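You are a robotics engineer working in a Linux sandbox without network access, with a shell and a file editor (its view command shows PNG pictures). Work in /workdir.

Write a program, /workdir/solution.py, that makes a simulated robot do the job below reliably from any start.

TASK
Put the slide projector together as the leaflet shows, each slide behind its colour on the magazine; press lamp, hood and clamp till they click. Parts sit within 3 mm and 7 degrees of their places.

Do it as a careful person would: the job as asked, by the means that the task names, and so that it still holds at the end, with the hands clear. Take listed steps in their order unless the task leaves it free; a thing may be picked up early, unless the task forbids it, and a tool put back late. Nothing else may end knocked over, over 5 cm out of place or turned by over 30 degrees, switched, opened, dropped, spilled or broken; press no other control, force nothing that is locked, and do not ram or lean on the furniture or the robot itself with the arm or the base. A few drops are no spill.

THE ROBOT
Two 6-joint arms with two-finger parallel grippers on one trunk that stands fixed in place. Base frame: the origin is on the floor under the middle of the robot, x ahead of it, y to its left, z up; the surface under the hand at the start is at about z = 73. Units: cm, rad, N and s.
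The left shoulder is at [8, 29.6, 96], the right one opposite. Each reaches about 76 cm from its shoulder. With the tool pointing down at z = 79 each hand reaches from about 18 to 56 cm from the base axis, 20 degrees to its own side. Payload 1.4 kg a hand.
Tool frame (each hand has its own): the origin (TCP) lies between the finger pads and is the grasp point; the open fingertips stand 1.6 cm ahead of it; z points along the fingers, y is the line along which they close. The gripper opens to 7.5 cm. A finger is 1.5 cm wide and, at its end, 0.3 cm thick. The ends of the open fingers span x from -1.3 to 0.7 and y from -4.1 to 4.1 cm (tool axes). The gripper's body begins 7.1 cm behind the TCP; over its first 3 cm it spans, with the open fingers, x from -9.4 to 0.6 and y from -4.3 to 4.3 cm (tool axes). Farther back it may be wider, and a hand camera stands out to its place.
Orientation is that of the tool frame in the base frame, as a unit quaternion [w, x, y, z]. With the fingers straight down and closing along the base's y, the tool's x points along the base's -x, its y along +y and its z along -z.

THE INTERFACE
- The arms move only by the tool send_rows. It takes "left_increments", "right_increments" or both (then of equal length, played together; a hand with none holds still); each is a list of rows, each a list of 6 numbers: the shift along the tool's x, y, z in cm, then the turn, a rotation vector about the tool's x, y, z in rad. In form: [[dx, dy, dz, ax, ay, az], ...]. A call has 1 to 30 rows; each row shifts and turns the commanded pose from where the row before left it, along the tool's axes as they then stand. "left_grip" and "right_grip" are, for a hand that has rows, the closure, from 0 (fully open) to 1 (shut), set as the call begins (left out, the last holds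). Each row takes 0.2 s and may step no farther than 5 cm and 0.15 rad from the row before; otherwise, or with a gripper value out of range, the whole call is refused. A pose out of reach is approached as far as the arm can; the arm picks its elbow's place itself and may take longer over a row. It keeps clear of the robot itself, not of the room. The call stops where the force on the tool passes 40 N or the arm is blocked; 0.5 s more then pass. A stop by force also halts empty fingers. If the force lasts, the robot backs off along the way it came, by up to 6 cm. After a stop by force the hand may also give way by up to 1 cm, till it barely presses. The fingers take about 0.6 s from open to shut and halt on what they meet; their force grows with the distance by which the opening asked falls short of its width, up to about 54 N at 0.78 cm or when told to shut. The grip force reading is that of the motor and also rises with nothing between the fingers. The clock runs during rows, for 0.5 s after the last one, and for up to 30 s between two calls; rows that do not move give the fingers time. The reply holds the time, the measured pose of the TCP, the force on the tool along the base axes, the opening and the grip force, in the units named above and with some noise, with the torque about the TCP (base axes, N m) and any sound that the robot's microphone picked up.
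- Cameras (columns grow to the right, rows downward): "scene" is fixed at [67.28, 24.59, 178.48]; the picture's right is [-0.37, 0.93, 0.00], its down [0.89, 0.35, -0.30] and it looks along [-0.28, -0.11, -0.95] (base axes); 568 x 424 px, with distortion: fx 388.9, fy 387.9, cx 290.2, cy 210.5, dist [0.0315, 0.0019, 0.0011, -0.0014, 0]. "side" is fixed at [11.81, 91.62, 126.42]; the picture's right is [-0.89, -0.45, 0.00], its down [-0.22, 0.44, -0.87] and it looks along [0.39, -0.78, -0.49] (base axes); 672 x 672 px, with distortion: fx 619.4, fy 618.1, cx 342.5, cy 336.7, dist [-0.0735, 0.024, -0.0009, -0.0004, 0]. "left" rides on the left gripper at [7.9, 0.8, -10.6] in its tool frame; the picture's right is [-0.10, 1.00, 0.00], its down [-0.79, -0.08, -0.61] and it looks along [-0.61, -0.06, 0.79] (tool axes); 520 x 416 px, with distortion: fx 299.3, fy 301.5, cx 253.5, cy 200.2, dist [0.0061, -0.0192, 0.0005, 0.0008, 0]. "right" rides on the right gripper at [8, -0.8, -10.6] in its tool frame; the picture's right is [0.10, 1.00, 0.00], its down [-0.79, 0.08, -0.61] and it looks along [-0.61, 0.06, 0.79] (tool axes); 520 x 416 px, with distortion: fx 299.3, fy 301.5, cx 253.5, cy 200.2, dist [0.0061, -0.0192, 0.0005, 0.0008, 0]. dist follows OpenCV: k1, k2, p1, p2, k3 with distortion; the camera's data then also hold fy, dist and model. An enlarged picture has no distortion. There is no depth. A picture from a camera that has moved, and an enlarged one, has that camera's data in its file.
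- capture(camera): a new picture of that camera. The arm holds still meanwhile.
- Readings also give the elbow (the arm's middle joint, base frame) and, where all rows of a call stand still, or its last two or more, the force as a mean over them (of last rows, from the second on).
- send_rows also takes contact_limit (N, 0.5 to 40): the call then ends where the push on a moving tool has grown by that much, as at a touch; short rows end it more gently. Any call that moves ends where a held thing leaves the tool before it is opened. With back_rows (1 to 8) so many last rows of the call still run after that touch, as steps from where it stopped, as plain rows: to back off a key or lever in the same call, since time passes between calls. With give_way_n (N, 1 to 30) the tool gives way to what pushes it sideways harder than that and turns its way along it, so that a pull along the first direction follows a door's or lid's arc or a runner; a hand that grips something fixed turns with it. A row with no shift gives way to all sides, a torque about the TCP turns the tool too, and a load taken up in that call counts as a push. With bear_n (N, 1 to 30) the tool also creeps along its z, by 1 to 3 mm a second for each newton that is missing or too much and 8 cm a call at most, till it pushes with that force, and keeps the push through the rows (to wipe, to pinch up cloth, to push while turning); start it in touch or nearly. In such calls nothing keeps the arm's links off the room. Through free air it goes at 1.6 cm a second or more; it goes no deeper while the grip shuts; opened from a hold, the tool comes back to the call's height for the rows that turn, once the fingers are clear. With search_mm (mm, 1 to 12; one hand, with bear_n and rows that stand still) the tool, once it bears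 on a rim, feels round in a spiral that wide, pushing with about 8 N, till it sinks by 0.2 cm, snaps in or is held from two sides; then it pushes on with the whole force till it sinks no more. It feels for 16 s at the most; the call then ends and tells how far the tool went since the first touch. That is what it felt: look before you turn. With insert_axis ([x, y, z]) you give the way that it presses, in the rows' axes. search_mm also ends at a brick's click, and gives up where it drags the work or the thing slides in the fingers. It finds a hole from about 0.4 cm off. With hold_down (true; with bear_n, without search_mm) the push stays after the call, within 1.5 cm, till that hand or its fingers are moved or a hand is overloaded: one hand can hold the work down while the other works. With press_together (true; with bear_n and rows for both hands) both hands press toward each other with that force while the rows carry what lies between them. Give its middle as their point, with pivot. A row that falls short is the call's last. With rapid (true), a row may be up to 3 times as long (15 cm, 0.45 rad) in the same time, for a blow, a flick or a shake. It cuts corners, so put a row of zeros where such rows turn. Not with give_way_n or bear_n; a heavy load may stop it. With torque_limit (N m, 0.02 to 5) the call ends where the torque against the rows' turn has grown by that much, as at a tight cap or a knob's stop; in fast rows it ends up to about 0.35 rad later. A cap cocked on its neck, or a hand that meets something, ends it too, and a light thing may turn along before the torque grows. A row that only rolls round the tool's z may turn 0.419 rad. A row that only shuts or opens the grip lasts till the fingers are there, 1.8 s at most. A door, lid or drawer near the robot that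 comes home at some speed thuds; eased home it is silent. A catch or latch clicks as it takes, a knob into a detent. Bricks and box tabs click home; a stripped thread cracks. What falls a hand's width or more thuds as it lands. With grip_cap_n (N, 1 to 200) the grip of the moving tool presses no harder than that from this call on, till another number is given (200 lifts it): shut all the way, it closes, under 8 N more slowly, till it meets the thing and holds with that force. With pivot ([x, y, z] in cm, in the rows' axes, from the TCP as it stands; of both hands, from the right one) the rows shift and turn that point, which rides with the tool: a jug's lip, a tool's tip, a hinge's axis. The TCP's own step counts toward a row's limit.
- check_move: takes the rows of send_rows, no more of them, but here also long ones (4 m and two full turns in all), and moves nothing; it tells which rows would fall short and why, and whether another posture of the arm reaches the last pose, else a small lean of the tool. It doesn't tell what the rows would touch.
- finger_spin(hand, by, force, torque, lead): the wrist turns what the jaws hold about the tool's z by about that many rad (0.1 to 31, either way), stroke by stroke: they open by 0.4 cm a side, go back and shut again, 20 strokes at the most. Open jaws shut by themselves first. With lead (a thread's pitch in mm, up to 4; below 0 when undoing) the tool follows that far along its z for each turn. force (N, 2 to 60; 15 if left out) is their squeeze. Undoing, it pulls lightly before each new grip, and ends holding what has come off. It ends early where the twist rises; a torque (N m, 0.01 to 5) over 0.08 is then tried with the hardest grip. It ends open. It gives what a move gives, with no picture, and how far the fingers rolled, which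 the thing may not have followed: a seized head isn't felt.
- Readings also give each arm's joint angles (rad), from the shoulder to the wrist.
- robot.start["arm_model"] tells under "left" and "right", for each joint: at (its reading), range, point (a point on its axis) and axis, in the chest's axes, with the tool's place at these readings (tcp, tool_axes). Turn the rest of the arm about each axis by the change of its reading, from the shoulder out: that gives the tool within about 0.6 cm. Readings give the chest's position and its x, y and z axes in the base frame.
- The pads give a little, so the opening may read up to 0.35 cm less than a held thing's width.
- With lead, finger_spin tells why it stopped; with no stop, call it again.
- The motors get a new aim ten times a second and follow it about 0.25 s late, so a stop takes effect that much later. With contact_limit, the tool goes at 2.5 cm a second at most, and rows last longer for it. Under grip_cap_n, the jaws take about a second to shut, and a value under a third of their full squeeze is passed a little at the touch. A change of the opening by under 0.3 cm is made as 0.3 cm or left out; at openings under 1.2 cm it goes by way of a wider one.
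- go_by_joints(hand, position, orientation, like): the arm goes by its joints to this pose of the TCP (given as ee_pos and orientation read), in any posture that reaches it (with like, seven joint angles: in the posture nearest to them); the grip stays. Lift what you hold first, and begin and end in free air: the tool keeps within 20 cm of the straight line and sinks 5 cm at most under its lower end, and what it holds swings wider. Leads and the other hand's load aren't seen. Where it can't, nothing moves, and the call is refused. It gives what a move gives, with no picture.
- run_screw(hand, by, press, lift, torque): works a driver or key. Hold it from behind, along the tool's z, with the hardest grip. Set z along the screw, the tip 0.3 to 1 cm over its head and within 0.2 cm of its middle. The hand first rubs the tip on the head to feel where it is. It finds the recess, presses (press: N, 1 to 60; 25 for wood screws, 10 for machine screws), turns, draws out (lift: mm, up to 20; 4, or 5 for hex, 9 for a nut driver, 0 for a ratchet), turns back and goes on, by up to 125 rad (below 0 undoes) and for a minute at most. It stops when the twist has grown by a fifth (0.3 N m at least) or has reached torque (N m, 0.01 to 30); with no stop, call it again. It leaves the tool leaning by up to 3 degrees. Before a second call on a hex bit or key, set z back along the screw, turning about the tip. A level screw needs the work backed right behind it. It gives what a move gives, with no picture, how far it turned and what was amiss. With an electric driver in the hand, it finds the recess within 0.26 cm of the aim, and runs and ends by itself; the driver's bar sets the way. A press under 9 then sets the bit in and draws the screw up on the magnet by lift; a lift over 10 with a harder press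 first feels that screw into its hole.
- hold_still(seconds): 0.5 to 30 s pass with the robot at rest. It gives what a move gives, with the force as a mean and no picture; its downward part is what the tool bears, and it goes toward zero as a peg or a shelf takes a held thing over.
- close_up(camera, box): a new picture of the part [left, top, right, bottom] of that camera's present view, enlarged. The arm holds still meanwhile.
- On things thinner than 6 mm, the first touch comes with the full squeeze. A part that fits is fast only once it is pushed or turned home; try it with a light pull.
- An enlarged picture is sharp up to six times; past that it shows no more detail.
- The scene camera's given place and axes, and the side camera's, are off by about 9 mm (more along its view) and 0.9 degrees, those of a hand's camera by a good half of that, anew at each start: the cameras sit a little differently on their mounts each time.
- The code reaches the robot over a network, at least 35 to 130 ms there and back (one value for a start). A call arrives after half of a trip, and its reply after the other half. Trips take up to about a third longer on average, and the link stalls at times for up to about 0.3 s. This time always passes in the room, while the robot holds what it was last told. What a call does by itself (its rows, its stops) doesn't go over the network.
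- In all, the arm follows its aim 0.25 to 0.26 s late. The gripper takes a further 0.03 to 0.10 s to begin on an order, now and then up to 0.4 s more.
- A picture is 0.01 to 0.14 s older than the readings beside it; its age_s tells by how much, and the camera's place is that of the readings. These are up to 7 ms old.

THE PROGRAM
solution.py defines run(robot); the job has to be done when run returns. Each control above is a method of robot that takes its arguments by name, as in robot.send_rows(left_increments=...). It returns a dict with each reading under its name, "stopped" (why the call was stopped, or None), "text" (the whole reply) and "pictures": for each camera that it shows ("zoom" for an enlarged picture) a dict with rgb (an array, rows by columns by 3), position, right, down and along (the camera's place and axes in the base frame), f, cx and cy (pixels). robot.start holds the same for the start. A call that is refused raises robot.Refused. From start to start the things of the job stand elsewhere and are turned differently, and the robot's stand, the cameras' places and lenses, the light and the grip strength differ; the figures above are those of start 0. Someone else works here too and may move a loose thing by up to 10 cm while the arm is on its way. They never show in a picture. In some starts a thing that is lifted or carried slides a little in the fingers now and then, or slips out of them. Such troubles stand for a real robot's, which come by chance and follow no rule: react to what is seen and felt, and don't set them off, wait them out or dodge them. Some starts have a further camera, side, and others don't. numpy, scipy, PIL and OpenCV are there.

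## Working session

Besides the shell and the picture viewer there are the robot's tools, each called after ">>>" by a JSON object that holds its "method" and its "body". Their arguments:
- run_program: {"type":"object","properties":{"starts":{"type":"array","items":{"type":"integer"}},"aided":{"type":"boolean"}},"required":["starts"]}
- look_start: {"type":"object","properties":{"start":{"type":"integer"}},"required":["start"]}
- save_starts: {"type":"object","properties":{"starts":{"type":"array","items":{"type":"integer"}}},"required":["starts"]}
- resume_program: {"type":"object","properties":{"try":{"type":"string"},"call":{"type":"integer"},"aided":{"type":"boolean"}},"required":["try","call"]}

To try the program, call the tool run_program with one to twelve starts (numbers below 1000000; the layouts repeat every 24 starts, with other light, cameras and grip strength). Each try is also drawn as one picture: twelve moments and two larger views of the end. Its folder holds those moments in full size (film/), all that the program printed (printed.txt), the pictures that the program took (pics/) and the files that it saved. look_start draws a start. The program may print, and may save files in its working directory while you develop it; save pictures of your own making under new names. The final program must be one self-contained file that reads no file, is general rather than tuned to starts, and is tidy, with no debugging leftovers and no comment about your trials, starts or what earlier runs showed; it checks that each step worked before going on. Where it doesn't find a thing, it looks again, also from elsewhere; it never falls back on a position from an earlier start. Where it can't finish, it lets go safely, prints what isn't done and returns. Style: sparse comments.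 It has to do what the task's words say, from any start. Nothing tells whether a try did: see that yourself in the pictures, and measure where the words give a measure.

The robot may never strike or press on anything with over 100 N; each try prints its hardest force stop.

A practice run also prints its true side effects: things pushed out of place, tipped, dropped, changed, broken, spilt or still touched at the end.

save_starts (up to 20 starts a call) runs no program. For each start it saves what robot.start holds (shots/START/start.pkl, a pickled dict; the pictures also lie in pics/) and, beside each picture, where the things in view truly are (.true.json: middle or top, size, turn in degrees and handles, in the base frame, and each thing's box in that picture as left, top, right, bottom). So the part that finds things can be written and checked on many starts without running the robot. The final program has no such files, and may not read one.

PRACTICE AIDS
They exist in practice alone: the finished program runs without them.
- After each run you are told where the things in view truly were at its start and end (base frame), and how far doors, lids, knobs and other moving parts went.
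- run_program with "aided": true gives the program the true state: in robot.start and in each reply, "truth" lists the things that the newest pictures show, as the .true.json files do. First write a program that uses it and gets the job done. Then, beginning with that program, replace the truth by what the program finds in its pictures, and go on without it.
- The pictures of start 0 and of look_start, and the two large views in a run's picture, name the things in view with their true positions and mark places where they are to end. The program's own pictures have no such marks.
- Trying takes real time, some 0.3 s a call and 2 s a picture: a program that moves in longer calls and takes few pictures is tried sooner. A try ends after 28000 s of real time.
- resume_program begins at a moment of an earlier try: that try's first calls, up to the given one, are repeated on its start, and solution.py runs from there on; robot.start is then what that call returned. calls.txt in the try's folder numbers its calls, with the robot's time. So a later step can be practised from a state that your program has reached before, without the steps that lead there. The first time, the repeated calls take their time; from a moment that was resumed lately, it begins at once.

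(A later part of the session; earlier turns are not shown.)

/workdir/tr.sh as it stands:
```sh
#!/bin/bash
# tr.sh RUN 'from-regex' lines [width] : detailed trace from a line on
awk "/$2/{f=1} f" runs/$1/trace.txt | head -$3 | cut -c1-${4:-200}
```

```bash
cd /workdir && cat src/plan.py
```

```text
DOWN = np.diag([-1.0, 1, -1])


def hand_points():
    """Points on the hand: place at zero opening, the side of the finger they move with, and the room they need."""
    out = []
    for z in [*np.arange(1.55, -3, -0.38), *np.arange(-3.5, -7, -0.9)]:
        back, thick = np.interp(-z, [-1.55, 5.3], [-0.6, -9.4]), np.interp(-z, [-1.55, 1.1, 5.3], [0.3, 0.8, 2.4])
        for x in np.linspace(0.7, back, int((0.7 - back) / (0.4 if z > -3 else 1.0)) + 2):
            room = 0.13 + 0.06 * max(-z, 0)
            out += [(x, s * y, z, s, room) for s in SIGNS for y in (max(-0.03 * z, 0), thick)]
    out += [(x, y, z, 0, 0.7) for x in np.linspace(-9.4, 0.7, 6) for y in np.linspace(-4.3, 4.3, 6) for z in (-7.1, -9)]
    out += [(x - 4.4, y, z, 0, 0.9) for z, r in ((-11, 3.2), (-13.5, 3.2), (-16, 4), (-18.5, 4.2), (-21, 4.2), (-25, 4)) for x, y in circle(r, n=10)]
    out += [(x, 0, -12.4, 0, 1.2) for x in (0, 2, 4, 6)] + [(-9.3, y, -11, 0, 0.7) for y in (-1.6, 1.6)]
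    out += [(8.7 + x, y, -12.1 + z, 0, 0.6) for x, z in circle(1.5, n=4) for y in (-1.8, 0, 1.8)]
    out = np.array(out)
    out = out[bunched(out[:, :3] + np.outer(out[:, 3], 9 * EY))]
    return out[:, :3], out[:, 3], out[:, 4]


HAND, FINGER_SIDE, ROOM = hand_points()
PAD = (FINGER_SIDE != 0) & (np.abs(HAND[:, 1]) < 0.06) & (HAND[:, 2] > -1.5)
HULL = HAND[ConvexHull(HAND).vertices]
TIPS = np.array([(x, y, 1.5) for x in (-0.3, 0.5) for y in (-0.1, 0.1)])
TIGHT, SWAY = 0.5 * ROOM - 0.05, 0.02 * np.maximum(-HAND[:, 2], 0)


def hand_at(opening):
    return HAND + np.outer(FINGER_SIDE * opening / 2, EY)


def clearance(T, points, room, scene, limit=0.3):
    """For each pose, the least distance from the table and from the things that its points keep beyond their room; exact up to limit."""
    T, fill = np.float32(T).reshape(-1, 4, 4), np.minimum(np.arange(-(-len(points) // BUNCH) * BUNCH), len(points) - 1).reshape(-1, BUNCH)
    points, room = np.float32(points)[fill], np.broadcast_to(np.float32(room), len(points))[fill]
    middle = (points.min(1) + points.max(1)) / 2
    size = (np.linalg.norm(points - middle[:, None], axis=2) + room).max(1) + limit
    centres, least = middle @ T[:, :3, :3].transpose(0, 2, 1) + T[:, None, :3, 3], np.full(len(T), limit, np.float32)
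    i, j = np.nonzero(centres[..., 2] < TOP + size)
    np.minimum.at(least, i, ((points[j] @ T[i, 2, :3, None])[..., 0] + T[i, 2, 3:] - TOP - room[j]).min(1))
    i, j = np.nonzero((centres[..., 2] < TOP + 14 + size) & (least > -1)[:, None])
    low, high = (centres[i, j] - size[j, None]).T.copy(), (centres[i, j] + size[j, None]).T.copy()
    for model, pose in scene:
        corners = apply(pose, model.corners)
        k = np.flatnonzero(np.all([(high[n] > corners[:, n].min()) & (low[n] < corners[:, n].max()) for n in range(3)], 0))
        if len(k):
            gaps = model.distance(apply(inv(pose), centres[i[k], j[k]]))
            k = k[(gaps < size[j[k]] + 0.1) & (least[i[k]] > -0.1)]
            local = np.float32(inv(pose)) @ T[i[k]]
            P = points[j[k]] @ local[:, :3, :3].transpose(0, 2, 1) + local[:, None, :3, 3]
            np.minimum.at(least, i[k], (model.distance(P) - room[j[k]]).min(1))
    return least


def raised(T, way):
    out = T.copy()
    out[..., :3, 3] += way
    return out


def leaning(yaw, tilt=0.0):
    """Fingers pointing down, then leant toward a heading, with the camera behind them."""
    return rot(EZ, yaw) @ rot(EY, -tilt) @ DOWN


def heading(arm, point):
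    x, y = (point - arm.kin.base)[:2]
    return np.arctan2(y, x)


def reach_to(arm, point):
    return np.linalg.norm((point - arm.kin.base)[..., :2], axis=-1)


def on_tips(point, yaws, tilts, rolls):
    """Tool poses whose shut fingertips rest on a point."""
    turns = [leaning(yaw, tilt) @ rot(EZ, roll) for yaw, tilt, roll in product(yaws, np.radians(tilts), np.radians(rolls))]
    return np.array([frame(R, point - R @ np.average(TIPS, 0, np.exp(-TIPS @ R[2] / 0.1))) for R in turns])


def way_out(T):
    """The direction in which open fingers leave a part: between straight up and straight back."""
    y, z = T[..., :3, 1], T[..., :3, 2]
    return unit(EZ - y * y[..., 2:] - z)


class Grasps:
    """The ways of holding one kind of part: tool poses in the part's frame, with width and cost."""

    def __init__(self, poses, widths, costs):
        self.poses, self.widths, self.costs = map(np.array, (poses, widths, costs))

    @classmethod
    def around(cls, model, families):
        """Each family is a closing axis, a width, points on the part, spots on the pads that meet them, and a cost."""
        poses, widths, costs = [], [], []
        for axis, width, anchors, spots, cost in families:
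            first = np.cross(axis, EZ if abs(axis[2]) < 0.5 else EX)
            zs = [rot(axis, a) @ first for a in np.radians(np.arange(0, 360, 7.5))]
            R = np.array([np.column_stack([np.cross(s * axis, z), s * axis, z]) for z in zs for s in SIGNS])
            for x, z, least, dearer in spots:
                T = np.array([frame(r, anchor - r @ [x, 0, z]) for anchor in anchors for r in R])
                gaps = model.distance(hand_at(width + 0.3) @ T[:, :3, :3].transpose(0, 2, 1) + T[:, None, :3, 3])
                touch = np.minimum(*[(gaps[:, PAD & (FINGER_SIDE == s)] < 0.28).sum(1) for s in SIGNS])
                good = ((gaps - np.where(FINGER_SIDE, 0.05, ROOM)).min(1) > 0) & (touch >= least)
                lever = np.linalg.norm(np.cross(T[:, :3, 3] + z * T[:, :3, 2] - model.centre, axis)[:, :2], axis=1)
                poses.append(T[good])
                widths.append(np.full(good.sum(), width))
                costs.append((cost + dearer + 2.0 / np.maximum(touch, 1) + 0.04 * lever)[good])
        return cls(*map(np.concatenate, (poses, widths, costs)))


FULL, TIP, CORNERS = [(-0.2, 0.75, 5, 0)], [(0.05, 1.1, 3, 0.4)], [(0.55, 1.4, 1, 0.6), (-0.45, 1.4, 1, 0.6)]


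def plate_grasps(thickness, inset, edge_cost):
    ring = [(0, y, z) for y in (-inset, 0, inset) for z in (-inset, 0, inset) if y or z]
    along, spots = (-1.6, -0.8, 0, 0.8, 1.6), FULL + TIP + CORNERS
    return [(EX, thickness, ring, FULL, 0), (EY, 5.0, [(0, 0, v) for v in along], spots, edge_cost), (EZ, 5.0, [(0, v, 0) for v in along], spots, edge_cost)]


def spins(axis, count):
    return [turn(axis, 2 * np.pi * k / count) for k in range(count)]


FAMILIES = {
    'lamp': [(EY, 2.2, [(0, 0, z) for z in (2.6, 3.2, 3.8, 4.5)], FULL + TIP, 0), (EZ, 6.0, [(0, 0, 3.0)], FULL + TIP, 1.0)],
    'mirror': plate_grasps(0.6, 1.6, 0.6), 'filter': plate_grasps(0.4, 1.6, 0.6), 'condenser': plate_grasps(0.78, 2.0, 0),
    **{c: plate_grasps(0.3, 1.65, 1.5) for c in LABELS},
    'hood': [(EY, 2.9, [(x, 0, z) for x in (-4.1, -3, -1.8, -0.5, 1, 2.2) for z in (7.7, 8.05)], FULL + TIP, 0),
             (EZ, 6.8, [(s * 5.7, t * 2.8, 3.4) for s in SIGNS for t in SIGNS], FULL, 0.5), (EX, 0.25, [(-6.475, y, 1.2) for y in (-1.2, 1.2)], FULL, 1),
             (EY, 0.25, [(x, s * 3.565, 1.2) for x in (-3, 0, 3) for s in SIGNS], FULL, 0.5)],
    'lens': [(EY, 3.82, [(x, 0, 0) for x in (-1.6, -1, -0.5, 0, 0.4)], FULL + TIP, 0), (EY, 4.36, [(2.7, 0, 0)], FULL + TIP, 0.7),
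             (EY, 4.3, [(3.3, 0, 0), (-3.2, 0, 0)], FULL + TIP, 1.5)],
    'clamp': [(EY, 5.26, [(x, 0, z) for x in (-0.6, 0, 0.6) for z in (0.9, 1.6, 2.3, 3.0)], FULL, 0),
              *[(EY, 0.68, [(x, s * 2.29, z) for x in (-0.6, 0.6) for z in (0.9, 1.7)], FULL + TIP, 1) for s in SIGNS],
              (EZ, 0.63, [(x, y, 3.365) for x in (-0.6, 0.6) for y in (-1, 0, 1)], FULL + TIP, 1),
              (EZ, 3.68, [(x, s * 2.29, 1.84) for x in (-0.5, 0.5) for s in SIGNS], FULL, 1),
              (EX, 2.4, [(0, y, 3.1) for y in (-2.15, 0, 2.15)], FULL + TIP, 0.5)],
    'magazine': [(EY, 5.67, [(x, 0, 1.7) for x in (-4, -2, 0, 2, 4)], FULL, 0), (EX, 0.32, [(-5.5, y, 1.8) for y in (-0.6, 0.6)], FULL, 1.5),
                 (EY, 5.67, [(x, 0, 0.9) for x in (0, 2, 4)], FULL, 0.5), (EZ, 2.6, [(x, s * 2.0, 1.3) for x in (0.75, 3.75) for s in SIGNS], FULL, 0.5),
                 *[(EY, 0.9, [(x, s * 2.38, 1.6) for x in (-2.25, -0.75, 0.75, 2.25)], FULL, 0.7) for s in SIGNS]],
    'projector': [(EX, 0.8, [(GATE_X, AXIS_Y + y, 8.7) for y in (-2.4, -1.2, 0, 1.2, 2.4)], FULL, 0),
                  (EY, 6.4, [(GATE_X, AXIS_Y, 6.2)], FULL, 1.5), (EY, 6.4, [(GATE_X, AXIS_Y, 8.2)], FULL, 2.0)]}
SQUARE = [a @ b for a in spins(EX, 4) for b in spins(EZ, 2)]
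ALIKE = {'lamp': spins(EZ, 36), 'lens': spins(EX, 36), 'mirror': spins(EX, 4), 'filter': SQUARE, 'condenser': SQUARE, 'clamp': spins(EZ, 2),
         'hood': [np.eye(4)], 'magazine': [np.eye(4)], **{c: [a @ b for a in spins(EX, 2) for b in spins(EZ, 2)] for c in LABELS}}
ROUND = {'lamp': EZ, 'lens': EX}
STANDS = {'lamp': [turn(EY, np.pi / 2)], 'lens': [np.eye(4)], 'hood': spins(EY, 4), 'magazine': spins(EY, 4)[::3],
          'condenser': [*spins(EX, 4), *spins(EY, 4)[1::2]], 'clamp': spins(EY, 4), **{c: spins(EY, 4)[1::2] for c in ('mirror', 'filter', *LABELS)}}
HOLDERS = [(tray, (x, HOLDER_Y, BOARD + 2.5), half, 1.9) for tray, slots in (('optics tray', OPTICS_HOLDERS), ('slide tray', SLIDE_HOLDERS)) for x, half in slots]
HOLDERS += [('projector', (x, AXIS_Y, AXIS_Z), half, 2.5) for x, half in SLOTS.values()]
PICK_GAP, DROP_GAP, BACK_OFF, REGRASP = 0.45, 0.28, 5.0, 2.5


@lru_cache(None)
def grasps_of(kind):
    return Grasps.around(MODELS[kind], FAMILIES[kind])


def ease(arm, T, lift):
    """The cost of working at tool poses: infinite out of reach, least upright and well within it."""
    q, spare, free = arm.solve(T)
    cost = np.full(len(T), np.inf)
    k = np.flatnonzero((spare > 0.5) & (free > 0.06))
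    for way in (lift * EZ, BACK_OFF * way_out(T[k])) if len(k) else ():
        _, more_spare, more_free = arm.solve(raised(T[k], way))
        spare[k], free[k] = np.minimum(spare[k], more_spare + 0.3), np.minimum(free[k], more_free + 0.02)
    tips = T[:, :2, 3:] + T[:, :2, :3] @ np.array([arm.kin.wrist, (10, 0, -12), (0, 0, 1.5)]).T - arm.kin.base[:2, None]
    k = (spare > 0.5) & (free > 0.06) & (tips[:, 0, 0] > 8) & (np.linalg.norm(tips, axis=1) > [15, 13, 16]).all(1)
    cost[k] = (np.maximum(1.2 - spare / 3, 0) ** 2 + np.maximum(1 - free / 0.25, 0) ** 2 + 2.0 * (1 + T[:, 2, 2]) ** 2 + 0.5 * (1 + T[:, 2, 2]))[k]
    return cost


class Station:
    """Like poses of a part at one place, with the cost of each grasp there, by arm, in the best of them."""

    def __init__(self, kind, poses, gaps=PICK_GAP, extra=0.0, holder=None, stops=(1.0,), skews=0.0):
        self.model, self.poses, self.holder, self.stops = MODELS[kind], np.array(poses), holder, stops
        self.gaps, self.extra, self.skews = [np.broadcast_to(x, len(poses)) for x in (gaps, extra, skews)]

    def estimate(self, arms, grasps):
        """Costs by arm, pose and grasp, with nothing in the way but the table."""
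        T = (self.poses[:, None] @ grasps.poses).reshape(-1, 4, 4)
        cost, k = np.full((len(arms), len(T)), np.inf), np.flatnonzero(T[:, 2, 2] < -0.3)
        k = k[(T[k, 2, :3] @ HULL.T).min(1) + T[k, 2, 3] > TOP - 0.15]
        cost[:, k] = [ease(arm, T[k], max(self.stops[0] + 1, 3)) for arm in arms] if len(k) else 0
        return cost.reshape(len(arms), len(self.poses), -1) + self.extra[:, None]

    def rate(self, arms, scene, grasps, itself=(), room=ROOM):
        T = (self.poses[:, None] @ grasps.poses).reshape(-1, 4, 4)
        opening = np.minimum(grasps.widths + 2 * self.gaps[:, None], 7.5).ravel()
        cost, shut = self.estimate(arms, grasps).reshape(len(arms), -1), np.tile(grasps.widths, len(self.poses))
        for width in np.unique(shut):
            k = np.flatnonzero((shut == width) & np.isfinite(cost).any(0))
            cost[:, k[clearance(raised(T[k], 0.2 * EZ), hand_at(width), room - 0.03, scene) <= 0]] = np.inf
        for width in np.unique(opening):
            k, least = np.flatnonzero((opening == width) & np.isfinite(cost).any(0)), NEAR
            for back, up in ((0, 0.2), (1.2, 0), (2.8, 0), (BACK_OFF, 0), (0, 2.5)):
                least = np.minimum(least, clearance(raised(T[k], back * way_out(T[k]) + up * EZ), hand_at(width), room, [*scene, *itself * (up < 1)]))
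                cost[:, k[least <= 0]] = np.inf
                k, least = k[least > 0], least[least > 0]
            cost[:, k] += 0.8 * np.maximum(1 - np.minimum(least, clearance(raised(T[k], 0.2 * EZ), hand_at(width), room + SWAY, scene)) / 0.3, 0)
        cost = cost.reshape(len(arms), len(self.poses), -1)
        self.grasps, self.cost, self.best = grasps, cost.min(1), cost.argmin(1)
        return self

    def tool(self, a, g):
        k = self.best[a, g]
        return self.poses[k] @ self.grasps.poses[g], min(self.grasps.widths[g] + 2 * self.gaps[k], 7.5)


def lying(thing):
    """The pose of a thing; a round one is spun so that its y axis is level."""
    T, axis = thing.pose, ROUND.get(thing.kind)
    level = np.cross(EZ, T[:3, :3] @ axis) if axis is not None else np.zeros(3)
    return T @ frame(Rot.align_vectors([axis, unit(level) @ T[:3, :3]], [axis, EY])[0].as_matrix()) if np.linalg.norm(level) > 0.3 else T


def twists(kind):
    return [turn(ROUND[kind], a) for a in np.radians([0, 25, -25, 180, 155, 205])] if kind in ROUND else [np.eye(4)]


def swung(thing, angle):
    """The poses of a thing turned on the spot: about its middle and, if it is round, about either end."""
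    ends = [s * 0.7 * thing.model.radius * thing.pose[:3, :3] @ ROUND[thing.kind] for s in SIGNS if thing.kind in ROUND]
    return [shift(P) @ turn(EZ, angle) @ shift(-P) @ lying(thing) @ S for P in thing.centre + [np.zeros(3), *ends] for S in twists(thing.kind)]


def start_station(thing, rough):
    """Where a part is taken; if rough, also with the fingers barely open, or askew so that they turn it as they close."""
    poses = [lying(thing) @ S for S in (ALIKE[thing.kind] if thing.kind in ROUND else [np.eye(4)])]
    slopes = [2.5 * T[2, 1] ** 2 * (thing.kind in ROUND) for T in poses]
    ways = [(T, room, slope + extra, 0) for T, slope in zip(poses, slopes) for room, extra in [(PICK_GAP, 0), (0.24, 1)][:1 + rough]]
    if rough and thing.parent is None:
        ways += [(T, 0.5 + 3 * a, 1.5 + 4 * a * a, s * a) for a in np.radians([12, 24, 36, 48]) for s in SIGNS for T in swung(thing, s * a)]
    poses, gaps, extra, skews = zip(*ways)
    return Station(thing.kind, poses, gaps, extra, skews=skews)


def resting(model, R, P):
    return frame(R, P - [*(R @ model.centre)[:2], (model.points @ R[2]).min()])


def inside(world, P):
    """How far a point lies within the table's edge."""
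    return cv2.pointPolygonTest(np.float32(world.outline[:, :2]), (float(P[0]), float(P[1])), True)


def free_spots(world, thing, scene):
    """Level places, well inside the table or a tray, that are far from everything and handy for one arm or for both."""
    size = np.sort(thing.model.high.max(0) - thing.model.centre)[1]
    ring = np.column_stack([circle(size + 0.3, n=8), np.zeros(8)])
< truncated lines 256-318 >
...  cost = first + second + grasps.costs
        order = np.argsort(cost)[:np.isfinite(cost).sum()]
        wanted.append(order[np.unique(turns[order], return_index=True)[1]])
    return np.unique(np.concatenate(wanted))


def connect(world, thing, start, goal, scene, room=ROOM):
    """The first move of the cheapest way between two rated stations, with up to three rests in between."""
    arms, grasps = world.arms, start.grasps
    taking, leaving = start.cost + grasps.costs, goal.cost + grasps.costs
    a, g = cheapest(taking + goal.cost)
    direct = Move(a, g, start, goal, taking[a, g] + goal.cost[a, g])
    if direct.cost <= taking.min() + leaving.min() + REGRASP:
        return direct
    stations = rests(world, thing, scene)
    if not stations:
        return direct
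    wanted = shortlist(grasps, stations, [*start.cost, *goal.cost])
    some = Grasps(grasps.poses[wanted], grasps.widths[wanted], grasps.costs[wanted])
    cost, rated = np.float32([s.estimate(arms, some).min(1) for s in stations]), set()
    retaking = cost.copy()
    while True:
        holding, waiting = [leaving[:, wanted]], []
        for _ in range(3):
            waiting.append((retaking + holding[-1]).min((1, 2)) + REGRASP)
            holding.append((cost + waiting[-1][:, None, None]).min(0) + some.costs)
        level, a, g = cheapest(total := np.array(holding[1:]) + start.cost[:, wanted])
        if total.min() >= direct.cost - 0.2:
            return direct
        path = [(cost[:, a, g] + waiting[level]).argmin()]
        for n in range(level, 0, -1):
            path.append((cost[(slice(None), *cheapest(retaking[path[-1]] + holding[n]))] + waiting[n - 1]).argmin())
        if rated.issuperset(path):
            return Move(a, wanted[g], start, stations[path[0]].rate(arms, scene, grasps, (), room), total.min())
        for k in set(path) - rated:
            cost[k] = stations[k].rate(arms, scene, some, (), room).cost
            retaking[k] = stations[k].rate(arms, scene, some, [(thing.model, stations[k].poses[0])]).cost
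            rated.add(k)


def perches(thing, scene):
    """Spots near the corners of a part's top that fingertips can bear on."""
    steps, eye = np.arange(-thing.model.radius, thing.model.radius, 0.15), thing.centre + 500 * EZ
    rays = unit(lift(np.array(list(product(steps, steps))), -500))
    depth, which = [x.reshape(len(steps), -1) for x in cast(eye, rays, [(thing.model, thing.pose), *scene])[:2]]
    margin = 0.15 * cv2.distanceTransform(np.uint8((which == 0) & (np.hypot(*np.gradient(depth, 0.15)) < 0.3)), cv2.DIST_L2, 3).ravel()
    tops, spots = (eye + rays * depth.reshape(-1, 1))[margin > min(0.7 * margin.max(), 0.9)], [thing.centre]
    for _ in range(min(len(tops), 4)):
        spots.append(tops[np.linalg.norm((tops[:, None] - spots)[..., :2], axis=2).min(1).argmax()])
    return spots[1:]


def trailing(thing, spot, way, swings):
    """How a spot on a part and the part itself move, centimetre by centimetre, when the spot is led along."""
    spots, poses = [spot], [thing.pose]
    for _ in range(10):
        lever = (spots[-1] - apply(poses[-1], thing.model.centre)) * [1, 1, 0]
        angle = swings * np.cross(lever, way)[2] / (lever @ lever + 0.4 * thing.model.radius ** 2)
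        poses.append(shift(spots[-1] + way) @ turn(EZ, angle) @ shift(-spots[-1]) @ poses[-1])
        spots.append(spots[-1] + way)
    return np.array(spots) - spot, np.array(poses)


def strokes(thing, arm, scene, by_top):
    """Ways to move a part without taking it: tool poses, opening, downward force, and the paths of the tool and of the part."""
    model, R, ways = thing.model, thing.pose[:3, :3], lift(circle(1, n=18), 0)
    halves, bottom = model.high.max(0) - model.centre, apply(thing.pose, model.points)[:, 2].min()
    yaws, tilts, rolls = heading(arm, thing.centre) + np.radians(np.arange(-45, 46, 15)), range(0, 76, 5), range(-90, 91, 30)
    if thing.kind in ROUND and abs((axis := R @ ROUND[thing.kind])[2]) < 0.5:
        # What can roll is drawn lengthwise with the fingers astride it, or rolled by them.
        top, radius = thing.centre + 0.7 * halves.min() * EZ, halves.min()
        for yaw, along in product(yaws, (-0.7, 0, 0.7)):
            if abs(square := axis @ (ahead := rot(EZ, yaw) @ EX)) > 0.75:
                P = top + along * halves.max() * axis
                yield on_tips(P, [yaw], tilts, [0]), 1.3 * radius / abs(square), 3.5, [trailing(thing, P, way, 0) for way in ways]
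            elif not along:
                way = unit((square * axis - ahead) * [1, 1, 0])
                yield on_tips(top - 0.8 * radius * way, [yaw], tilts, [0]), 0.0, 2.5, [trailing(thing, top, way, 0)]
        return
    # Drawn by its top, a part tips unless it reaches well ahead of the fingers.
    for P in perches(thing, scene) if by_top else ():
        ahead = (P + ways * 0.9 * (P[2] - bottom) - thing.centre) * [1, 1, 0] @ R
        yield on_tips(P, yaws[2:5], tilts, rolls), 0.0, 5.5, [trailing(thing, P, way, 0.3) for way in ways[(np.abs(ahead) < halves).all(1)]]
    level = np.argsort(np.abs(R[2]))[:2]
    for (i, j), s, t in product((level, level[::-1]), SIGNS, SIGNS):
        P, way = thing.centre + s * halves[i] * R[:, i] + t * (halves[j] - 1.2) * R[:, j], unit(-s * R[:, i] * [1, 1, 0])
        P[2] -= max(thing.centre[2] - bottom - 2.8, 0)
        if P[2] - bottom > 1 and model.distance(apply(inv(thing.pose), P[None]))[0] < 0.2:
            offsets, poses = trailing(thing, P, way, 0.3)
            yield on_tips(P - 1.5 * way, yaws[1:6], tilts, rolls), 0.0, 0.0, [(np.vstack([0 * way, offsets[1:n] + 1.3 * way]), poses[:n]) for n in (5, 7, 9, 11)]


def hardship(world, thing, scene):
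    """How hard a part is to take: by its distance, by the posture, and by how far askew the fingers would be."""
    angles, grasps = np.radians(np.arange(-60, 61, 12)), grasps_of(thing.kind)
    poses = [shift(thing.centre) @ turn(EZ, a) @ shift(-thing.centre) @ lying(thing) for a in angles]
    there = Station(thing.kind, poses, extra=1.5 * (angles != 0) + 7 * np.abs(angles)).rate(world.arms, scene, grasps)
    return min((there.cost + grasps.costs).min(), 12) + max(min(reach_to(arm, thing.centre) for arm in world.arms) - 50, 0) / 5


def plan_stroke(world, thing, needed):
    """How to push or draw a part to where it is easier to take; unless that is needed, only for a clear gain."""
    scene, skin, choices = world.scene([thing]), apply(thing.pose, thing.model.skin(0.8)), []
    skin = apply(inv(thing.pose), np.maximum(skin, [-np.inf, -np.inf, np.quantile(world.level(skin), 0.9) + 0.5]))
    for a, arm in enumerate(world.arms):
        for T, opening, force, paths in strokes(thing, arm, scene, needed or thing.kind != 'hood'):
            hand, cost = hand_at(opening), ease(arm, T, 1.5)
            cost[clearance(raised(T, bool(force) * EZ), hand, 0.35 + 4 * SWAY, [(thing.model, thing.pose)]) <= 0] = np.inf
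            T, cost = T[np.isfinite(cost)], cost[np.isfinite(cost)]
            for offsets, poses in paths if len(T) else ():
                room, tools = clearance(poses, skin, 0, scene), np.array([raised(T, way) for way in offsets])
                free = np.array([r > room[0] - 0.1 and inside(world, P[:3, 3]) > thing.model.radius + 2 for r, P in zip(room, poses)])
                free &= [reach_to(arm, thing.centre + way) <= max(reach_to(arm, thing.centre), 55) for way in offsets]
                clear = np.minimum(clearance(tools, hand, TIGHT, scene), np.minimum(*arm.solve(tools.reshape(-1, 4, 4))[1:]) - 0.03) > 0
                lengths = np.cumprod(free[:, None] & clear.reshape(len(poses), -1), 0).sum(0) - 1
                slant = 0 if force else np.linalg.norm(T[:, :3, 2] - unit(offsets[-1]), axis=1)
                if (n := lengths[k := np.argmax(lengths - 0.5 * cost - 1.5 * slant)]) > 1:
                    start, end = Station(thing.kind, [thing.pose], 0), Thing(thing.name, poses[n])
                    start.grasps, start.best = Grasps([inv(thing.pose) @ T[k]], [opening], [0]), np.zeros((2, 1), int)
                    unsure = 0.015 * force * (T[k, 2, 3] - TOP) + 0.5 * abs(offsets[n] @ thing.pose[:3, :3] @ ROUND.get(thing.kind, np.zeros(3)))
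                    choices.append(Stroke(a, start, end, 0.1 * cost[k] + unsure, offsets[:n + 1], force))
    choices = sorted(choices, key=lambda stroke: stroke.cost + reach_to(world.arms[stroke.a], stroke.second.centre) / 12 + bool(stroke.force))[:50]
    for stroke in choices:
        stroke.cost += hardship(world, stroke.second, scene)
    best = min(choices, key=lambda stroke: stroke.cost, default=None)
    return best if best and best.cost < hardship(world, thing, scene) + (1 if needed else -1) else None


def plan_pick(world, thing, goal, bias, shoves=0):
    """How to take a part on its way to a goal, or to shift it first; bias gives extra costs by arm and grasp."""
    arms, scene, grasps = world.arms, world.scene([thing]), grasps_of(thing.kind)
    goal.rate(arms, scene, grasps)
    for rough in (False, True):
        start = start_station(thing, rough).rate(arms, scene, grasps, [(thing.model, thing.pose)])
        pads = (start.poses[start.best] - lying(thing)) @ grasps.poses @ [0, 0, 0.7, 1]
        start.cost += bias + 0.6 * np.linalg.norm(pads, axis=-1) * (start.skews[start.best] != 0)
        move = connect(world, thing, start, goal, scene)
        if move.cost < 11:
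            break
    a, g = (move.a, move.g) if np.isfinite(move.cost) else cheapest(start.cost)
    awkward = start.cost[a, g] + 3 * abs(start.skews[start.best[a, g]]) > (3 + 0.4 * shoves ** 2 if np.isfinite(move.cost) else 1)
    return (awkward and thing.parent is None and np.isfinite(goal.cost.min()) and plan_stroke(world, thing, np.isinf(move.cost))) or move


def in_hand(world, thing, more=None):
    """A station that allows only the present hold, which comes first among its grasps."""
    arm, start = thing.parent, Station(thing.kind, [thing.pose])
    parts = [Grasps([inv(thing.local)], [arm.width], [0]), *([more] if more else [])]
    start.grasps = Grasps(*[np.concatenate([getattr(g, k) for g in parts]) for k in ('poses', 'widths', 'costs')])
    start.cost = np.full((2, len(start.grasps.poses)), np.inf)
    start.cost[world.arms.index(arm), 0] = 0
    return start


def plan_rest(world, thing):
    """The easiest place to put a held part down."""
    a, start, scene = world.arms.index(thing.parent), in_hand(world, thing), world.scene([thing])
    moves = [Move(a, 0, start, s, s.rate(world.arms, scene, start.grasps, (), TIGHT - 0.1).cost[a, 0]) for s in rests(world, thing, scene)]
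    return min(moves, key=lambda move: move.cost, default=Move(a, 0, start, start, np.inf))


def plan_place(world, thing, goal, firm):
    """Where to take a part as it now lies in the hand; straight to the goal only if the hold is firm."""
    start, scene = in_hand(world, thing, grasps_of(thing.kind)), world.scene([thing])
    goal.rate(world.arms, scene, start.grasps, (), TIGHT).cost[:, 0] += 0 if firm else np.inf
    move = connect(world, thing, start, goal, scene, TIGHT)
    return move if np.isfinite(move.cost) else plan_rest(world, thing)


# Where the hands work on the projector: the line along which they close, their points, and their most lean.
WORK = {'filter': (EX, [(-11, AXIS_Y, 9), (-0.6, AXIS_Y, 9)], 40), 'hood': (EY, [(HOOD_X, AXIS_Y, 12), (HOOD_X, AXIS_Y, 17)], 24),
        'clamp': (EY, [(CRADLE_X, AXIS_Y, 8), (CRADLE_X, AXIS_Y, 10)], 40), 'magazine': (EY, [(*WELL, 6)], 32),
        'red': (EX, [(-3.5, WELL[1], 9), (5.5, WELL[1], 9)], 40)}


def pulls(world, done):
    """Free ways along the table for the projector, in the order of how well they bring it within reach."""
    projector = world['projector']
    steps = np.array([(-x, y, 0) for x in np.arange(0, 22.0) for y in np.arange(-10, 11, 2.0)])
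    along = lambda ways: raised(np.tile(projector.pose, (len(ways), 1, 1)), ways)
    cost = 0.05 * np.linalg.norm(steps, axis=1) + 0.7 * steps.any(1)
    for name in set(WORK) - set(done):
        axis, points, most = WORK[name]
        turns = [rot(axis, a) @ rot(EZ, np.pi * (k + axis[0] / 2)) @ DOWN for a in np.radians(np.arange(-most, most + 1, 8)) for k in (0, 1)]
        T = along(steps)[:, None, None] @ np.array([[frame(R, P) for P in points] for R in turns])
        strains = np.array([ease(arm, T.reshape(-1, 4, 4), 3).reshape(T.shape[:3]).max(2).min(1) for arm in world.arms])
        strains[np.argmax([np.linalg.norm(arm.kin.base - world.things.get(name, projector).centre) for arm in world.arms])] += 1.2
        cost += np.minimum(strains.min(0), 4)
    corners, scene = rectangle(-13.2, 13.2, -8.5, 8.5), world.scene([projector, *world.riders(projector)])
    rim = np.vstack([lift(np.linspace(a, b, 36), z) for a, b in zip(corners, np.roll(corners, 1, 0)) for z in (1.6, 3.4)])
    rooms = np.array([clearance(along(s * steps), rim, 0, [(model, raised(T, EZ)) for model, T in scene], 1.5) for s in np.linspace(0, 1, 20)])
    overhang = np.array([-min(inside(world, P + step) for P in apply(projector.pose, lift(corners, 0))) for step in steps])
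    for k in np.argsort(cost + steps.any(1) * (0.8 * (1.5 - rooms[5:].min(0)) + 0.3 * np.maximum(overhang + 0.5, 0))):
        if not steps[k].any() or (rooms[:, k].min() > min(rooms[0, k], 0.55) - 0.12 and rooms[5:, k].min() > 0.05 and overhang[k] < 3):
            yield steps[k]


def plan_pull(world, done, hardness):
    """The best way for the projector of those that leave the next part easy enough to fit; none if it is best left alone."""
    projector, steps, costs = world['projector'], [], []
    for step in pulls(world, done):
        new = len(steps) < 20 and all(np.linalg.norm(step - other) > 1.9 for other in steps)
        if not step.any() or (new and np.isfinite(plan_haul(world, step, 0).cost)):
            home, projector.local = projector.local, raised(projector.local, step)
            cost, projector.local = hardness(), home
            steps.append(step)
            costs.append(cost + 0.15 * len(costs))
            if cost < (9 if step.any() and len(steps) > 1 else np.inf):
                break
    step = steps[np.argmin(costs)]
    return step if step.any() and np.isfinite(min(costs)) else None


def plan_haul(world, step, bias):
    """How to hold the projector for a pull, away from the edge that the fingers could creep off."""
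    projector, grasps = world['projector'], grasps_of('projector')
    start = Station('projector', [projector.pose]).rate(world.arms, world.scene([projector]), grasps, [(projector.model, projector.pose)])
    end = Station('projector', [raised(projector.pose, step)]).rate(world.arms, world.scene([projector, *world.riders(projector)]), grasps)
    ahead = (grasps.poses[:, 1, 3] + 0.75 * grasps.poses[:, 1, 2] - AXIS_Y) * (projector.pose[:3, 1] @ unit(step))
    cost = start.cost + end.cost + grasps.costs + bias + 0.15 * np.maximum(ahead + 0.5, 0) ** 2
    return Move(*cheapest(cost), start, end, cost.min())
```

```bash
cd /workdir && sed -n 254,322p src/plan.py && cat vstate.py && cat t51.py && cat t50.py
```

```text
    size = np.sort(thing.model.high.max(0) - thing.model.centre)[1]
    ring = np.column_stack([circle(size + 0.3, n=8), np.zeros(8)])
    spots = [(x, y, level) for x in np.arange(27, 70, 2.0) for y in np.arange(-58, 74, 2.0) for level in [world.level([x, y, TOP])]
             if inside(world, (x, y)) > size + 3 and (world.level(ring + [x, y, TOP]) == level).all()]
    T, room = np.array([shift(p) for p in spots]), np.zeros(len(spots))
    for radius in [0.4 * size, *(size + np.arange(0, 8))]:
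        points = np.array([(x, y, z + 0.25 * max(radius - size, 0)) for x, y in circle(radius, n=int(4 * radius) + 4) for z in (0.7, 2.5)])
        free = clearance(T, points, 0.55, scene) > 0
        T, room = (T[free], room[free]) if radius <= size + 0.1 else (T, room + free * (room >= radius - size - 1.1))
    spots, chosen = T[:, :3, 3], []
    reaches = [reach_to(arm, spots) for arm in world.arms]
    for reach, count in zip([*reaches, np.maximum(*reaches)], (8, 16, 19)):
        for P in spots[np.argsort(np.maximum(reach - 50, 0) ** 2 / 25 + np.maximum(34 - reach, 0) + 0.08 * np.linalg.norm(spots - thing.centre, axis=1) - room)]:
            if len(chosen) < count and all(np.linalg.norm(P - Q) > 5 for Q in chosen):
                chosen.append(P)
    return chosen


def rests(world, thing, scene):
    """Stations at which a part can be put down to be taken anew."""
    kind, model, skin, out = thing.kind, thing.model, thing.model.skin(0.8), []
    for P in free_spots(world, thing, scene):
        poses = np.array([resting(model, (heading @ S)[:3, :3], P) for S in STANDS[kind] for heading in spins(EZ, 18)])
        room = clearance(raised(poses, 1.0 * EZ), skin, 0.8, scene)
        far = 0.015 * np.linalg.norm(P - thing.centre) + 1.0 * (P[2] > TOP + BOARD + 1)
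        for T in poses[room > 0]:
            if (world.level(apply(T, 0.3 * model.centre + 0.7 * model.corners)) == P[2]).all():
                out.append(Station(kind, [T @ S for S in twists(kind)], extra=far + 2 * (kind in ('hood', 'magazine') and T[2, 2] < 0.9)))
    for name, place, half, stop in HOLDERS:
        if name in world.things and kind in PLATES and 0.06 < half - model.high[0, 0] < 0.2:
            T = world[name].pose @ shift(place)
            if clearance(raised(T, 1.0 * EZ), skin, 0.5, world.scene([thing, world[name]]))[0] > 0:
                out += [Station(kind, [T @ S], DROP_GAP, 0.5 + (name == 'projector'), world[name], (stop,)) for S in SQUARE]
    return out


class Move:
    """One pick and place: the arm, the grasp, the two stations and the cost of all that is still to do."""

    def __init__(self, a, g, first, second, cost):
        self.a, self.g, self.first, self.second, self.cost = a, g, first, second, cost


class Stroke(Move):
    """A move in which the fingertips, bearing down with some force or none, lead a part along a way."""

    def __init__(self, a, first, end, cost, way, force):
        super().__init__(a, 0, first, end, cost)
        self.way, self.force = way, force


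def cheapest(cost):
    return np.unravel_index(cost.argmin(), cost.shape)


def shortlist(grasps, stations, ends):
    """For each turn of the tool, the grasps that best suit a way of resting together with another one or with an end."""
    ways = {tuple(s.poses[0][2, :3].round(1)): s for s in stations}.values()
    T = [s.poses[:, None] @ grasps.poses for s in ways]
    low = [(P[..., 2, :3] @ HULL.T).min(-1) + P[..., 2, 3] - (s.model.points @ s.poses[0][2, :3]).min() - s.poses[0][2, 3] for s, P in zip(ways, T)]
    stands = [np.where((h > -0.05) & (P[..., 2, 2] < -0.3), 3 * np.maximum(0.3 - h, 0), np.inf).min(0) for h, P in zip(low, T)]
    turns = np.unique(np.column_stack([grasps.poses[:, :3, 1:3].reshape(-1, 6), grasps.widths]).round(2) + 0.0, axis=0, return_inverse=True)[1].ravel()
    wanted = []
    for first, second in product(stands, [*stands, *ends]):
        cost = first + second + grasps.costs
        order = np.argsort(cost)[:np.isfinite(cost).sum()]
        wanted.append(order[np.unique(turns[order], return_index=True)[1]])
    return np.unique(np.concatenate(wanted))

# job_from_views(run, n, ns): a Job with the believed poses of the first view at or after call n (arm errors zero)
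import pickle, numpy as np
from dev import loadlog
def views(run):
    out=[]
    with open(f'/workdir/runs/{run}/views.pkl','rb') as f:
        while True:
            try: out.append(pickle.load(f))
            except EOFError: return out
def job_from_views(run,n,ns,held=None,side=None):
    start=pickle.load(open(f'/workdir/runs/{run}/log.pkl','rb'))[2]
    for c,p in start['pictures'].items(): p['rgb']=np.zeros((416,520,3) if c in('left','right') else (424,568,3),np.uint8)
    job=ns['Job'](type('R',(),{'start':start})); W=job.world
    k,_,things,arms=next(v for v in views(run) if v[0]>=n)
    for a,(T,op) in zip(W.arms,arms): a.set(T); a.aim=T; a.opening=a.width=op
    for name,T in things.items(): W.put(name,T,ns['spread'](.1,1),W.arms[side] if name==held else None)
    W.outline=pickle.load(open(f"/workdir/v/det{int(run.split('start')[1])%24}.pkl",'rb'))[1]
    return job
# plan chains for toppled parts: python t51.py RUN n name
from lib import *
from vstate import *
import time
def chain(job,t,verbose=True):
    W=job.world; out=''
    for _ in range(6):
        t0=time.time(); goal=job.goal(t); m=plan_pick(W,t,goal,0)
        if isinstance(m,Stroke): out+=f' stroke{m.force}'; t.local=m.second.pose; continue
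        if not np.isfinite(m.cost): return out+' NO WAY '+('s' if np.isinf(m.first.cost.min()) else '')+('g' if np.isinf(goal.cost.min()) else '')
        tilt=lambda st: np.degrees(np.arccos(-st.tool(m.a,m.g)[0][2,2]))
        t.local=m.second.poses[m.second.best[m.a,m.g]]
        out+=f" | {'LR'[m.a]} w{m.first.grasps.widths[m.g]} c{m.cost:.1f} {tilt(m.first):.0f}>{tilt(m.second):.0f} up{t.local[2,:3].round().astype(int)} {time.time()-t0:.1f}s"
        if m.second is goal: return out
    return out+' LONG'
if __name__=='__main__':
  for a in sys.argv[2:]:
    run,n=a.split(':'); job=job_from_views(run,int(n),globals()); t=job.world[sys.argv[1]]; print(a,t.pose[2,:3].round(1),chain(job,t))
# merits of upright and toppled fits in saved stock pictures: python t50.py kind RUN:n ...
from lib import *
from vstate import *
import time
kind=sys.argv[1]
for a in sys.argv[2:]:
    run,_,n=a.split('/')[-1].partition(':'); n=int(n) if n else views(run)[0][0]
    job=job_from_views(run,n,globals()); W=job.world; pose=next(v for v in views(run) if v[0]==n)[1]
    f,c=pickle.load(open(f'runs/{run}/stock{n}.pkl','rb')); S=Survey(View(dict(rgb=cv2.imread(f'runs/{run}/stock{n}.jpg')[:,:,::-1],f=f,cx=c[0],cy=c[1]),pose))
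    for t in W.things.values():
        if t.name!=kind and 'tray' not in t.name: S.take(t.model,t.pose,0 if t.name=='projector' else -1)
    t0=time.time(); F=S.find(kind,W.scene([W.things.get(kind)],True),W.level,in_range,4); seen=[]
    for r in F:
        k=tuple(r.pose[2,:3].round(0)+0)
        if k not in [s[0] for s in seen]: seen.append((k,r))
    print(run[9:],n,'%.1fs'%(time.time()-t0),*[f"{r.pose[2,:3].round(1)} m{r.merit:.2f} s{r.support:.2f}/{r.count};".replace('  ',' ') for k,r in seen[:3]])
```

```bash
cd /workdir && cat tt.sh brief.sh stockov.py && ls runs/051_start5 | head -40 && grep -v plan_haul runs/051_start5/trace.txt | grep -v 'cost=inf' | grep -n 'red' | cut -c1-170 | head -60
```

```text
#!/bin/bash
# tt.sh RUN 'from-regex' lines : compact detailed trace
./tr.sh $1 "$2" $3 400 | grep -v 'feel left' | sed 's/  */ /g; s/ [a-z ]*[?!]* [0-9.]*\/[0-9]*\/c[0-9]* d=[0-9.,]*;//g' | cut -c1-${4:-150}
#!/bin/bash
# brief.sh RUN [from-regex]
awk "/${2:-.}/{f=1} f" runs/$1/trace.txt | grep -v '^    ' | grep -v '^  \(approach\|close_on\|set_in\|post_w\|open_and\|\*\|press\|in_seat False \[ *[0-9][0-9]\|stock\)' | awk '{k=$1 $2 $3; if (k!=p) print; p=k}' | cut -c1-170
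# stockov.py RUN thing cols [n...]: overhead pictures round a thing with all beliefs drawn -> v/a.png
from lib import *
run,name,cols=f'runs/{sys.argv[1]}',sys.argv[2],int(sys.argv[3]); V={}; f=open(run+'/views.pkl','rb')
try:
    while True: v=pickle.load(f); V[v[0]]=v
except EOFError: pass
ns=[int(x) for x in sys.argv[4:]] or sorted(int(re.findall(r'stock(\d+)',x)[0]) for x in glob.glob(run+'/stock*.jpg')); ims=[]; R=int(os.environ.get('R',260)); c0=None
for n in ns:
    _,T,things,_=V[n]; fo,c=pickle.load(open(f'{run}/stock{n}.pkl','rb'))
    view=View(dict(rgb=cv2.imread(f'{run}/stock{n}.jpg')[:,:,::-1],f=fo,cx=c[0],cy=c[1]),T)
    im=draw(view,[(MODELS[k.rstrip(' 12')],P) for k,P in things.items() if k!='leaflet'],s=1,spacing=1.5)
    if name in things: c0=view.project(apply(things[name],MODELS[name.rstrip(' 12')].centre)).astype(int)
    im=cv2.resize(np.pad(im,((R,R),(R,R),(0,0)))[c0[1]:c0[1]+2*R,c0[0]:c0[0]+2*R],(380,380),interpolation=cv2.INTER_AREA); cv2.putText(im,str(n),(3,14),0,.5,(0,255,255)); ims.append(im)
ims+=[ims[0]*0]*(-len(ims)%cols); cv2.imwrite('v/a.png',np.vstack([np.hstack(ims[k:k+cols]) for k in range(0,len(ims),cols)]))
calls.txt
film
film.png
log.pkl
pics
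printed.txt
solution.py
stock10.jpg
stock10.pkl
stock1009.jpg
stock1009.pkl
stock1020.jpg
stock1020.pkl
stock1031.jpg
stock1031.pkl
stock1042.jpg
stock1042.pkl
stock1053.jpg
stock1053.pkl
stock1064.jpg
stock1064.pkl
stock1085.jpg
stock1085.pkl
stock1093.jpg
stock1093.pkl
stock1157.jpg
stock1157.pkl
stock1165.jpg
stock1165.pkl
stock1228.jpg
stock1228.pkl
stock1658.jpg
stock1658.pkl
stock1675.jpg
stock1675.pkl
stock191.jpg
stock191.pkl
stock199.jpg
stock199.pkl
stock249.jpg
1080:  labels ['green', 'red', 'white', 'blue', 'yellow', 'purple', 'orange']
1121: == red (call 834, t=1756.7)
1127:    @836 r   slide tra 0.59/477/c1 d=0.18,0.2;   projector 0.54/225/c6 d=0.13,0.3;  *red 0.62/100/c1 d=0.07,0.9
1131:    @838 r   slide tra 0.61/584/c1 d=0.05,0.1;   projector 0.59/227/c13 d=0.40,0.1;  *red 0.64/96/c1 d=0.03,0.3
1137: drop red [ 47. -12.  87.] [-0. -0.  1.] 844
1147:found red[ 46.2 -12.   76.3] missing []
1153:    @858 r   slide tra 0.59/493/c0 d=0.06,0.1;   projector 0.58/277/c5 d=0.19,0.2;  *red!! 0.17/117/c1 d=0.00,0.0
1155:    @860 r   slide tra 0.63/338/c0 d=0.14,0.1;   projector 0.65/187/c2 d=0.11,0.1;  *red!! 0.40/121/c27 d=0.00,0.0
1156:the red is not where it was
1168:    @867 l   slide tra 0.49/630/c1 d=0.17,0.2;   projector 0.70/81/c3 d=0.13,0.1;  *red 0.51/200/c17 d=0.96,32.8
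1173:    @870 l   slide tra 0.56/705/c0 d=0.04,0.0;   projector 0.82/68/c2 d=0.11,0.1;  *red 0.46/271/c0 d=0.24,3.4
1178:    @875 l   slide tra 0.58/604/c0 d=0.12,0.1;  *red 0.49/89/c1 d=0.03,0.7
1185:    @878 l   hood 0.77/773/c1 d=0.10,0.2;   projector 0.49/172/c0 d=0.02,0.1;   magazine 0.59/306/c1 d=0.05,0.1;  *red 0.49/80/c1 d=0.01,0.5
1186:    @879 r   projector 0.55/428/c1 d=0.21,0.2;   magazine 0.64/583/c2 d=0.05,0.1;   hood 0.68/283/c1 d=0.05,0.1;   optics tr 0.43/178/c1 d=0.03,0.0;  *red!! 0.21/262
1189:    @882 l   magazine 0.65/686/c1 d=0.11,0.2;   projector 0.57/268/c1 d=0.05,0.1;   hood 0.79/654/c1 d=0.01,0.0;  *red 0.56/63/c3 d=0.07,1.3
1190:    @883 r   projector 0.54/417/c0 d=0.03,0.0;   magazine 0.59/764/c2 d=0.03,0.1;   hood 0.62/236/c0 d=0.00,0.0;   optics tr 0.63/136/c0 d=0.02,0.0;  *red!! 0.23/265
1201:    @890 l   magazine 0.65/691/c1 d=0.07,0.1;   projector 0.56/267/c0 d=0.03,0.1;   hood 0.80/645/c1 d=0.01,0.0;  *red 0.54/66/c2 d=0.04,0.5
1202:    @891 r   projector 0.60/415/c0 d=0.02,0.0;   magazine 0.58/801/c2 d=0.03,0.0;   hood 0.62/239/c1 d=0.02,0.0;   optics tr 0.64/135/c0 d=0.03,0.0;  *red!! 0.19/270
1215:    @900 l   magazine 0.65/693/c1 d=0.10,0.2;   projector 0.58/268/c1 d=0.03,0.1;   hood 0.80/644/c1 d=0.01,0.0;  *red 0.54/69/c0 d=0.04,0.4
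1216:    @901 r   projector 0.60/414/c0 d=0.00,0.0;   magazine 0.58/791/c2 d=0.02,0.0;   hood 0.63/228/c0 d=0.01,0.0;   optics tr 0.63/135/c0 d=0.02,0.0;  *red 0.48/273/c
1217:the red has slid in the fingers
1220:    @904 l   hood 0.81/564/c1 d=0.08,0.1;   projector 0.53/200/c0 d=0.01,0.0;  *red 0.73/85/c2 d=0.03,0.2
1226:    @906 l   projector 0.63/309/c2 d=0.20,0.2;   optics tr 0.62/268/c2 d=0.20,0.1;   hood 0.76/113/c5 d=0.13,0.1;  *red 0.73/108/c2 d=0.03,0.2
1227:    @907 r   optics tr 0.61/468/c1 d=0.01,0.0;   hood 0.72/281/c2 d=0.01,0.0;  *red 0.50/227/c0 d=0.02,0.3
1230:    @910 l   optics tr 0.59/305/c0 d=0.04,0.1;   projector 0.56/284/c6 d=0.17,0.3;  *red 0.68/90/c1 d=0.01,0.1
1231:    @911 r   hood 0.75/765/c1 d=0.01,0.0;   optics tr 0.62/397/c1 d=0.02,0.0;   projector 0.64/160/c0 d=0.01,0.0;  *red 0.49/280/c2 d=0.04,0.2
1246:    @921 l   optics tr 0.59/330/c0 d=0.03,0.1;   projector 0.60/274/c2 d=0.09,0.1;  *red 0.60/103/c1 d=0.15,3.9
1247:there is no way to take the red
1258:    @933 l   optics tr 0.53/529/c2 d=0.30,0.3;   projector 0.56/289/c1 d=0.06,0.1;   hood 0.74/53/c1 d=0.03,0.0;  *red 0.51/215/c5 d=0.09,2.7
1259:there is no way to take the red
1269:    @944 l   optics tr 0.54/528/c2 d=0.26,0.3;   projector 0.54/285/c1 d=0.05,0.0;   hood 0.72/53/c1 d=0.03,0.0;  *red 0.51/216/c1 d=0.02,0.4
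1270:there is no way to take the red
1305:    @988 l   optics tr 0.53/529/c1 d=0.64,0.8;   projector 0.53/297/c1 d=0.14,0.2;   hood 0.77/78/c1 d=0.09,0.1;  *red 0.51/217/c1 d=0.02,0.2
1306:there is no way to take the red
1317:    @1000 l   optics tr 0.54/533/c1 d=0.21,0.2;   projector 0.54/297/c1 d=0.09,0.1;   hood 0.75/67/c1 d=0.06,0.0;  *red 0.51/216/c0 d=0.01,0.1
1318:there is no way to take the red
1328:    @1011 l   optics tr 0.54/531/c1 d=0.29,0.3;   projector 0.54/297/c1 d=0.08,0.1;   hood 0.72/57/c1 d=0.04,0.0;  *red 0.51/216/c0 d=0.01,0.1
1329:there is no way to take the red
1339:    @1022 l   optics tr 0.54/535/c0 d=0.03,0.1;   projector 0.53/302/c1 d=0.05,0.0;   hood 0.72/68/c1 d=0.04,0.0;  *red 0.52/214/c0 d=0.00,0.1
1340:there is no way to take the red
1350:    @1033 l   optics tr 0.54/536/c0 d=0.04,0.1;   projector 0.53/291/c0 d=0.04,0.0;   hood 0.71/51/c1 d=0.03,0.0;  *red 0.51/216/c0 d=0.00,0.0
1351:there is no way to take the red
1361:    @1044 l   optics tr 0.55/532/c0 d=0.17,0.2;   projector 0.53/294/c0 d=0.05,0.1;   hood 0.76/58/c1 d=0.04,0.0;  *red 0.51/217/c0 d=0.00,0.1
1362:there is no way to take the red
1372:    @1055 l   optics tr 0.54/533/c0 d=0.02,0.1;   projector 0.52/297/c1 d=0.03,0.0;   hood 0.75/74/c1 d=0.04,0.0;  *red 0.52/217/c0 d=0.00,0.0
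1373:there is no way to take the red
1380:GAVE UP the red could not be fitted 1064
```

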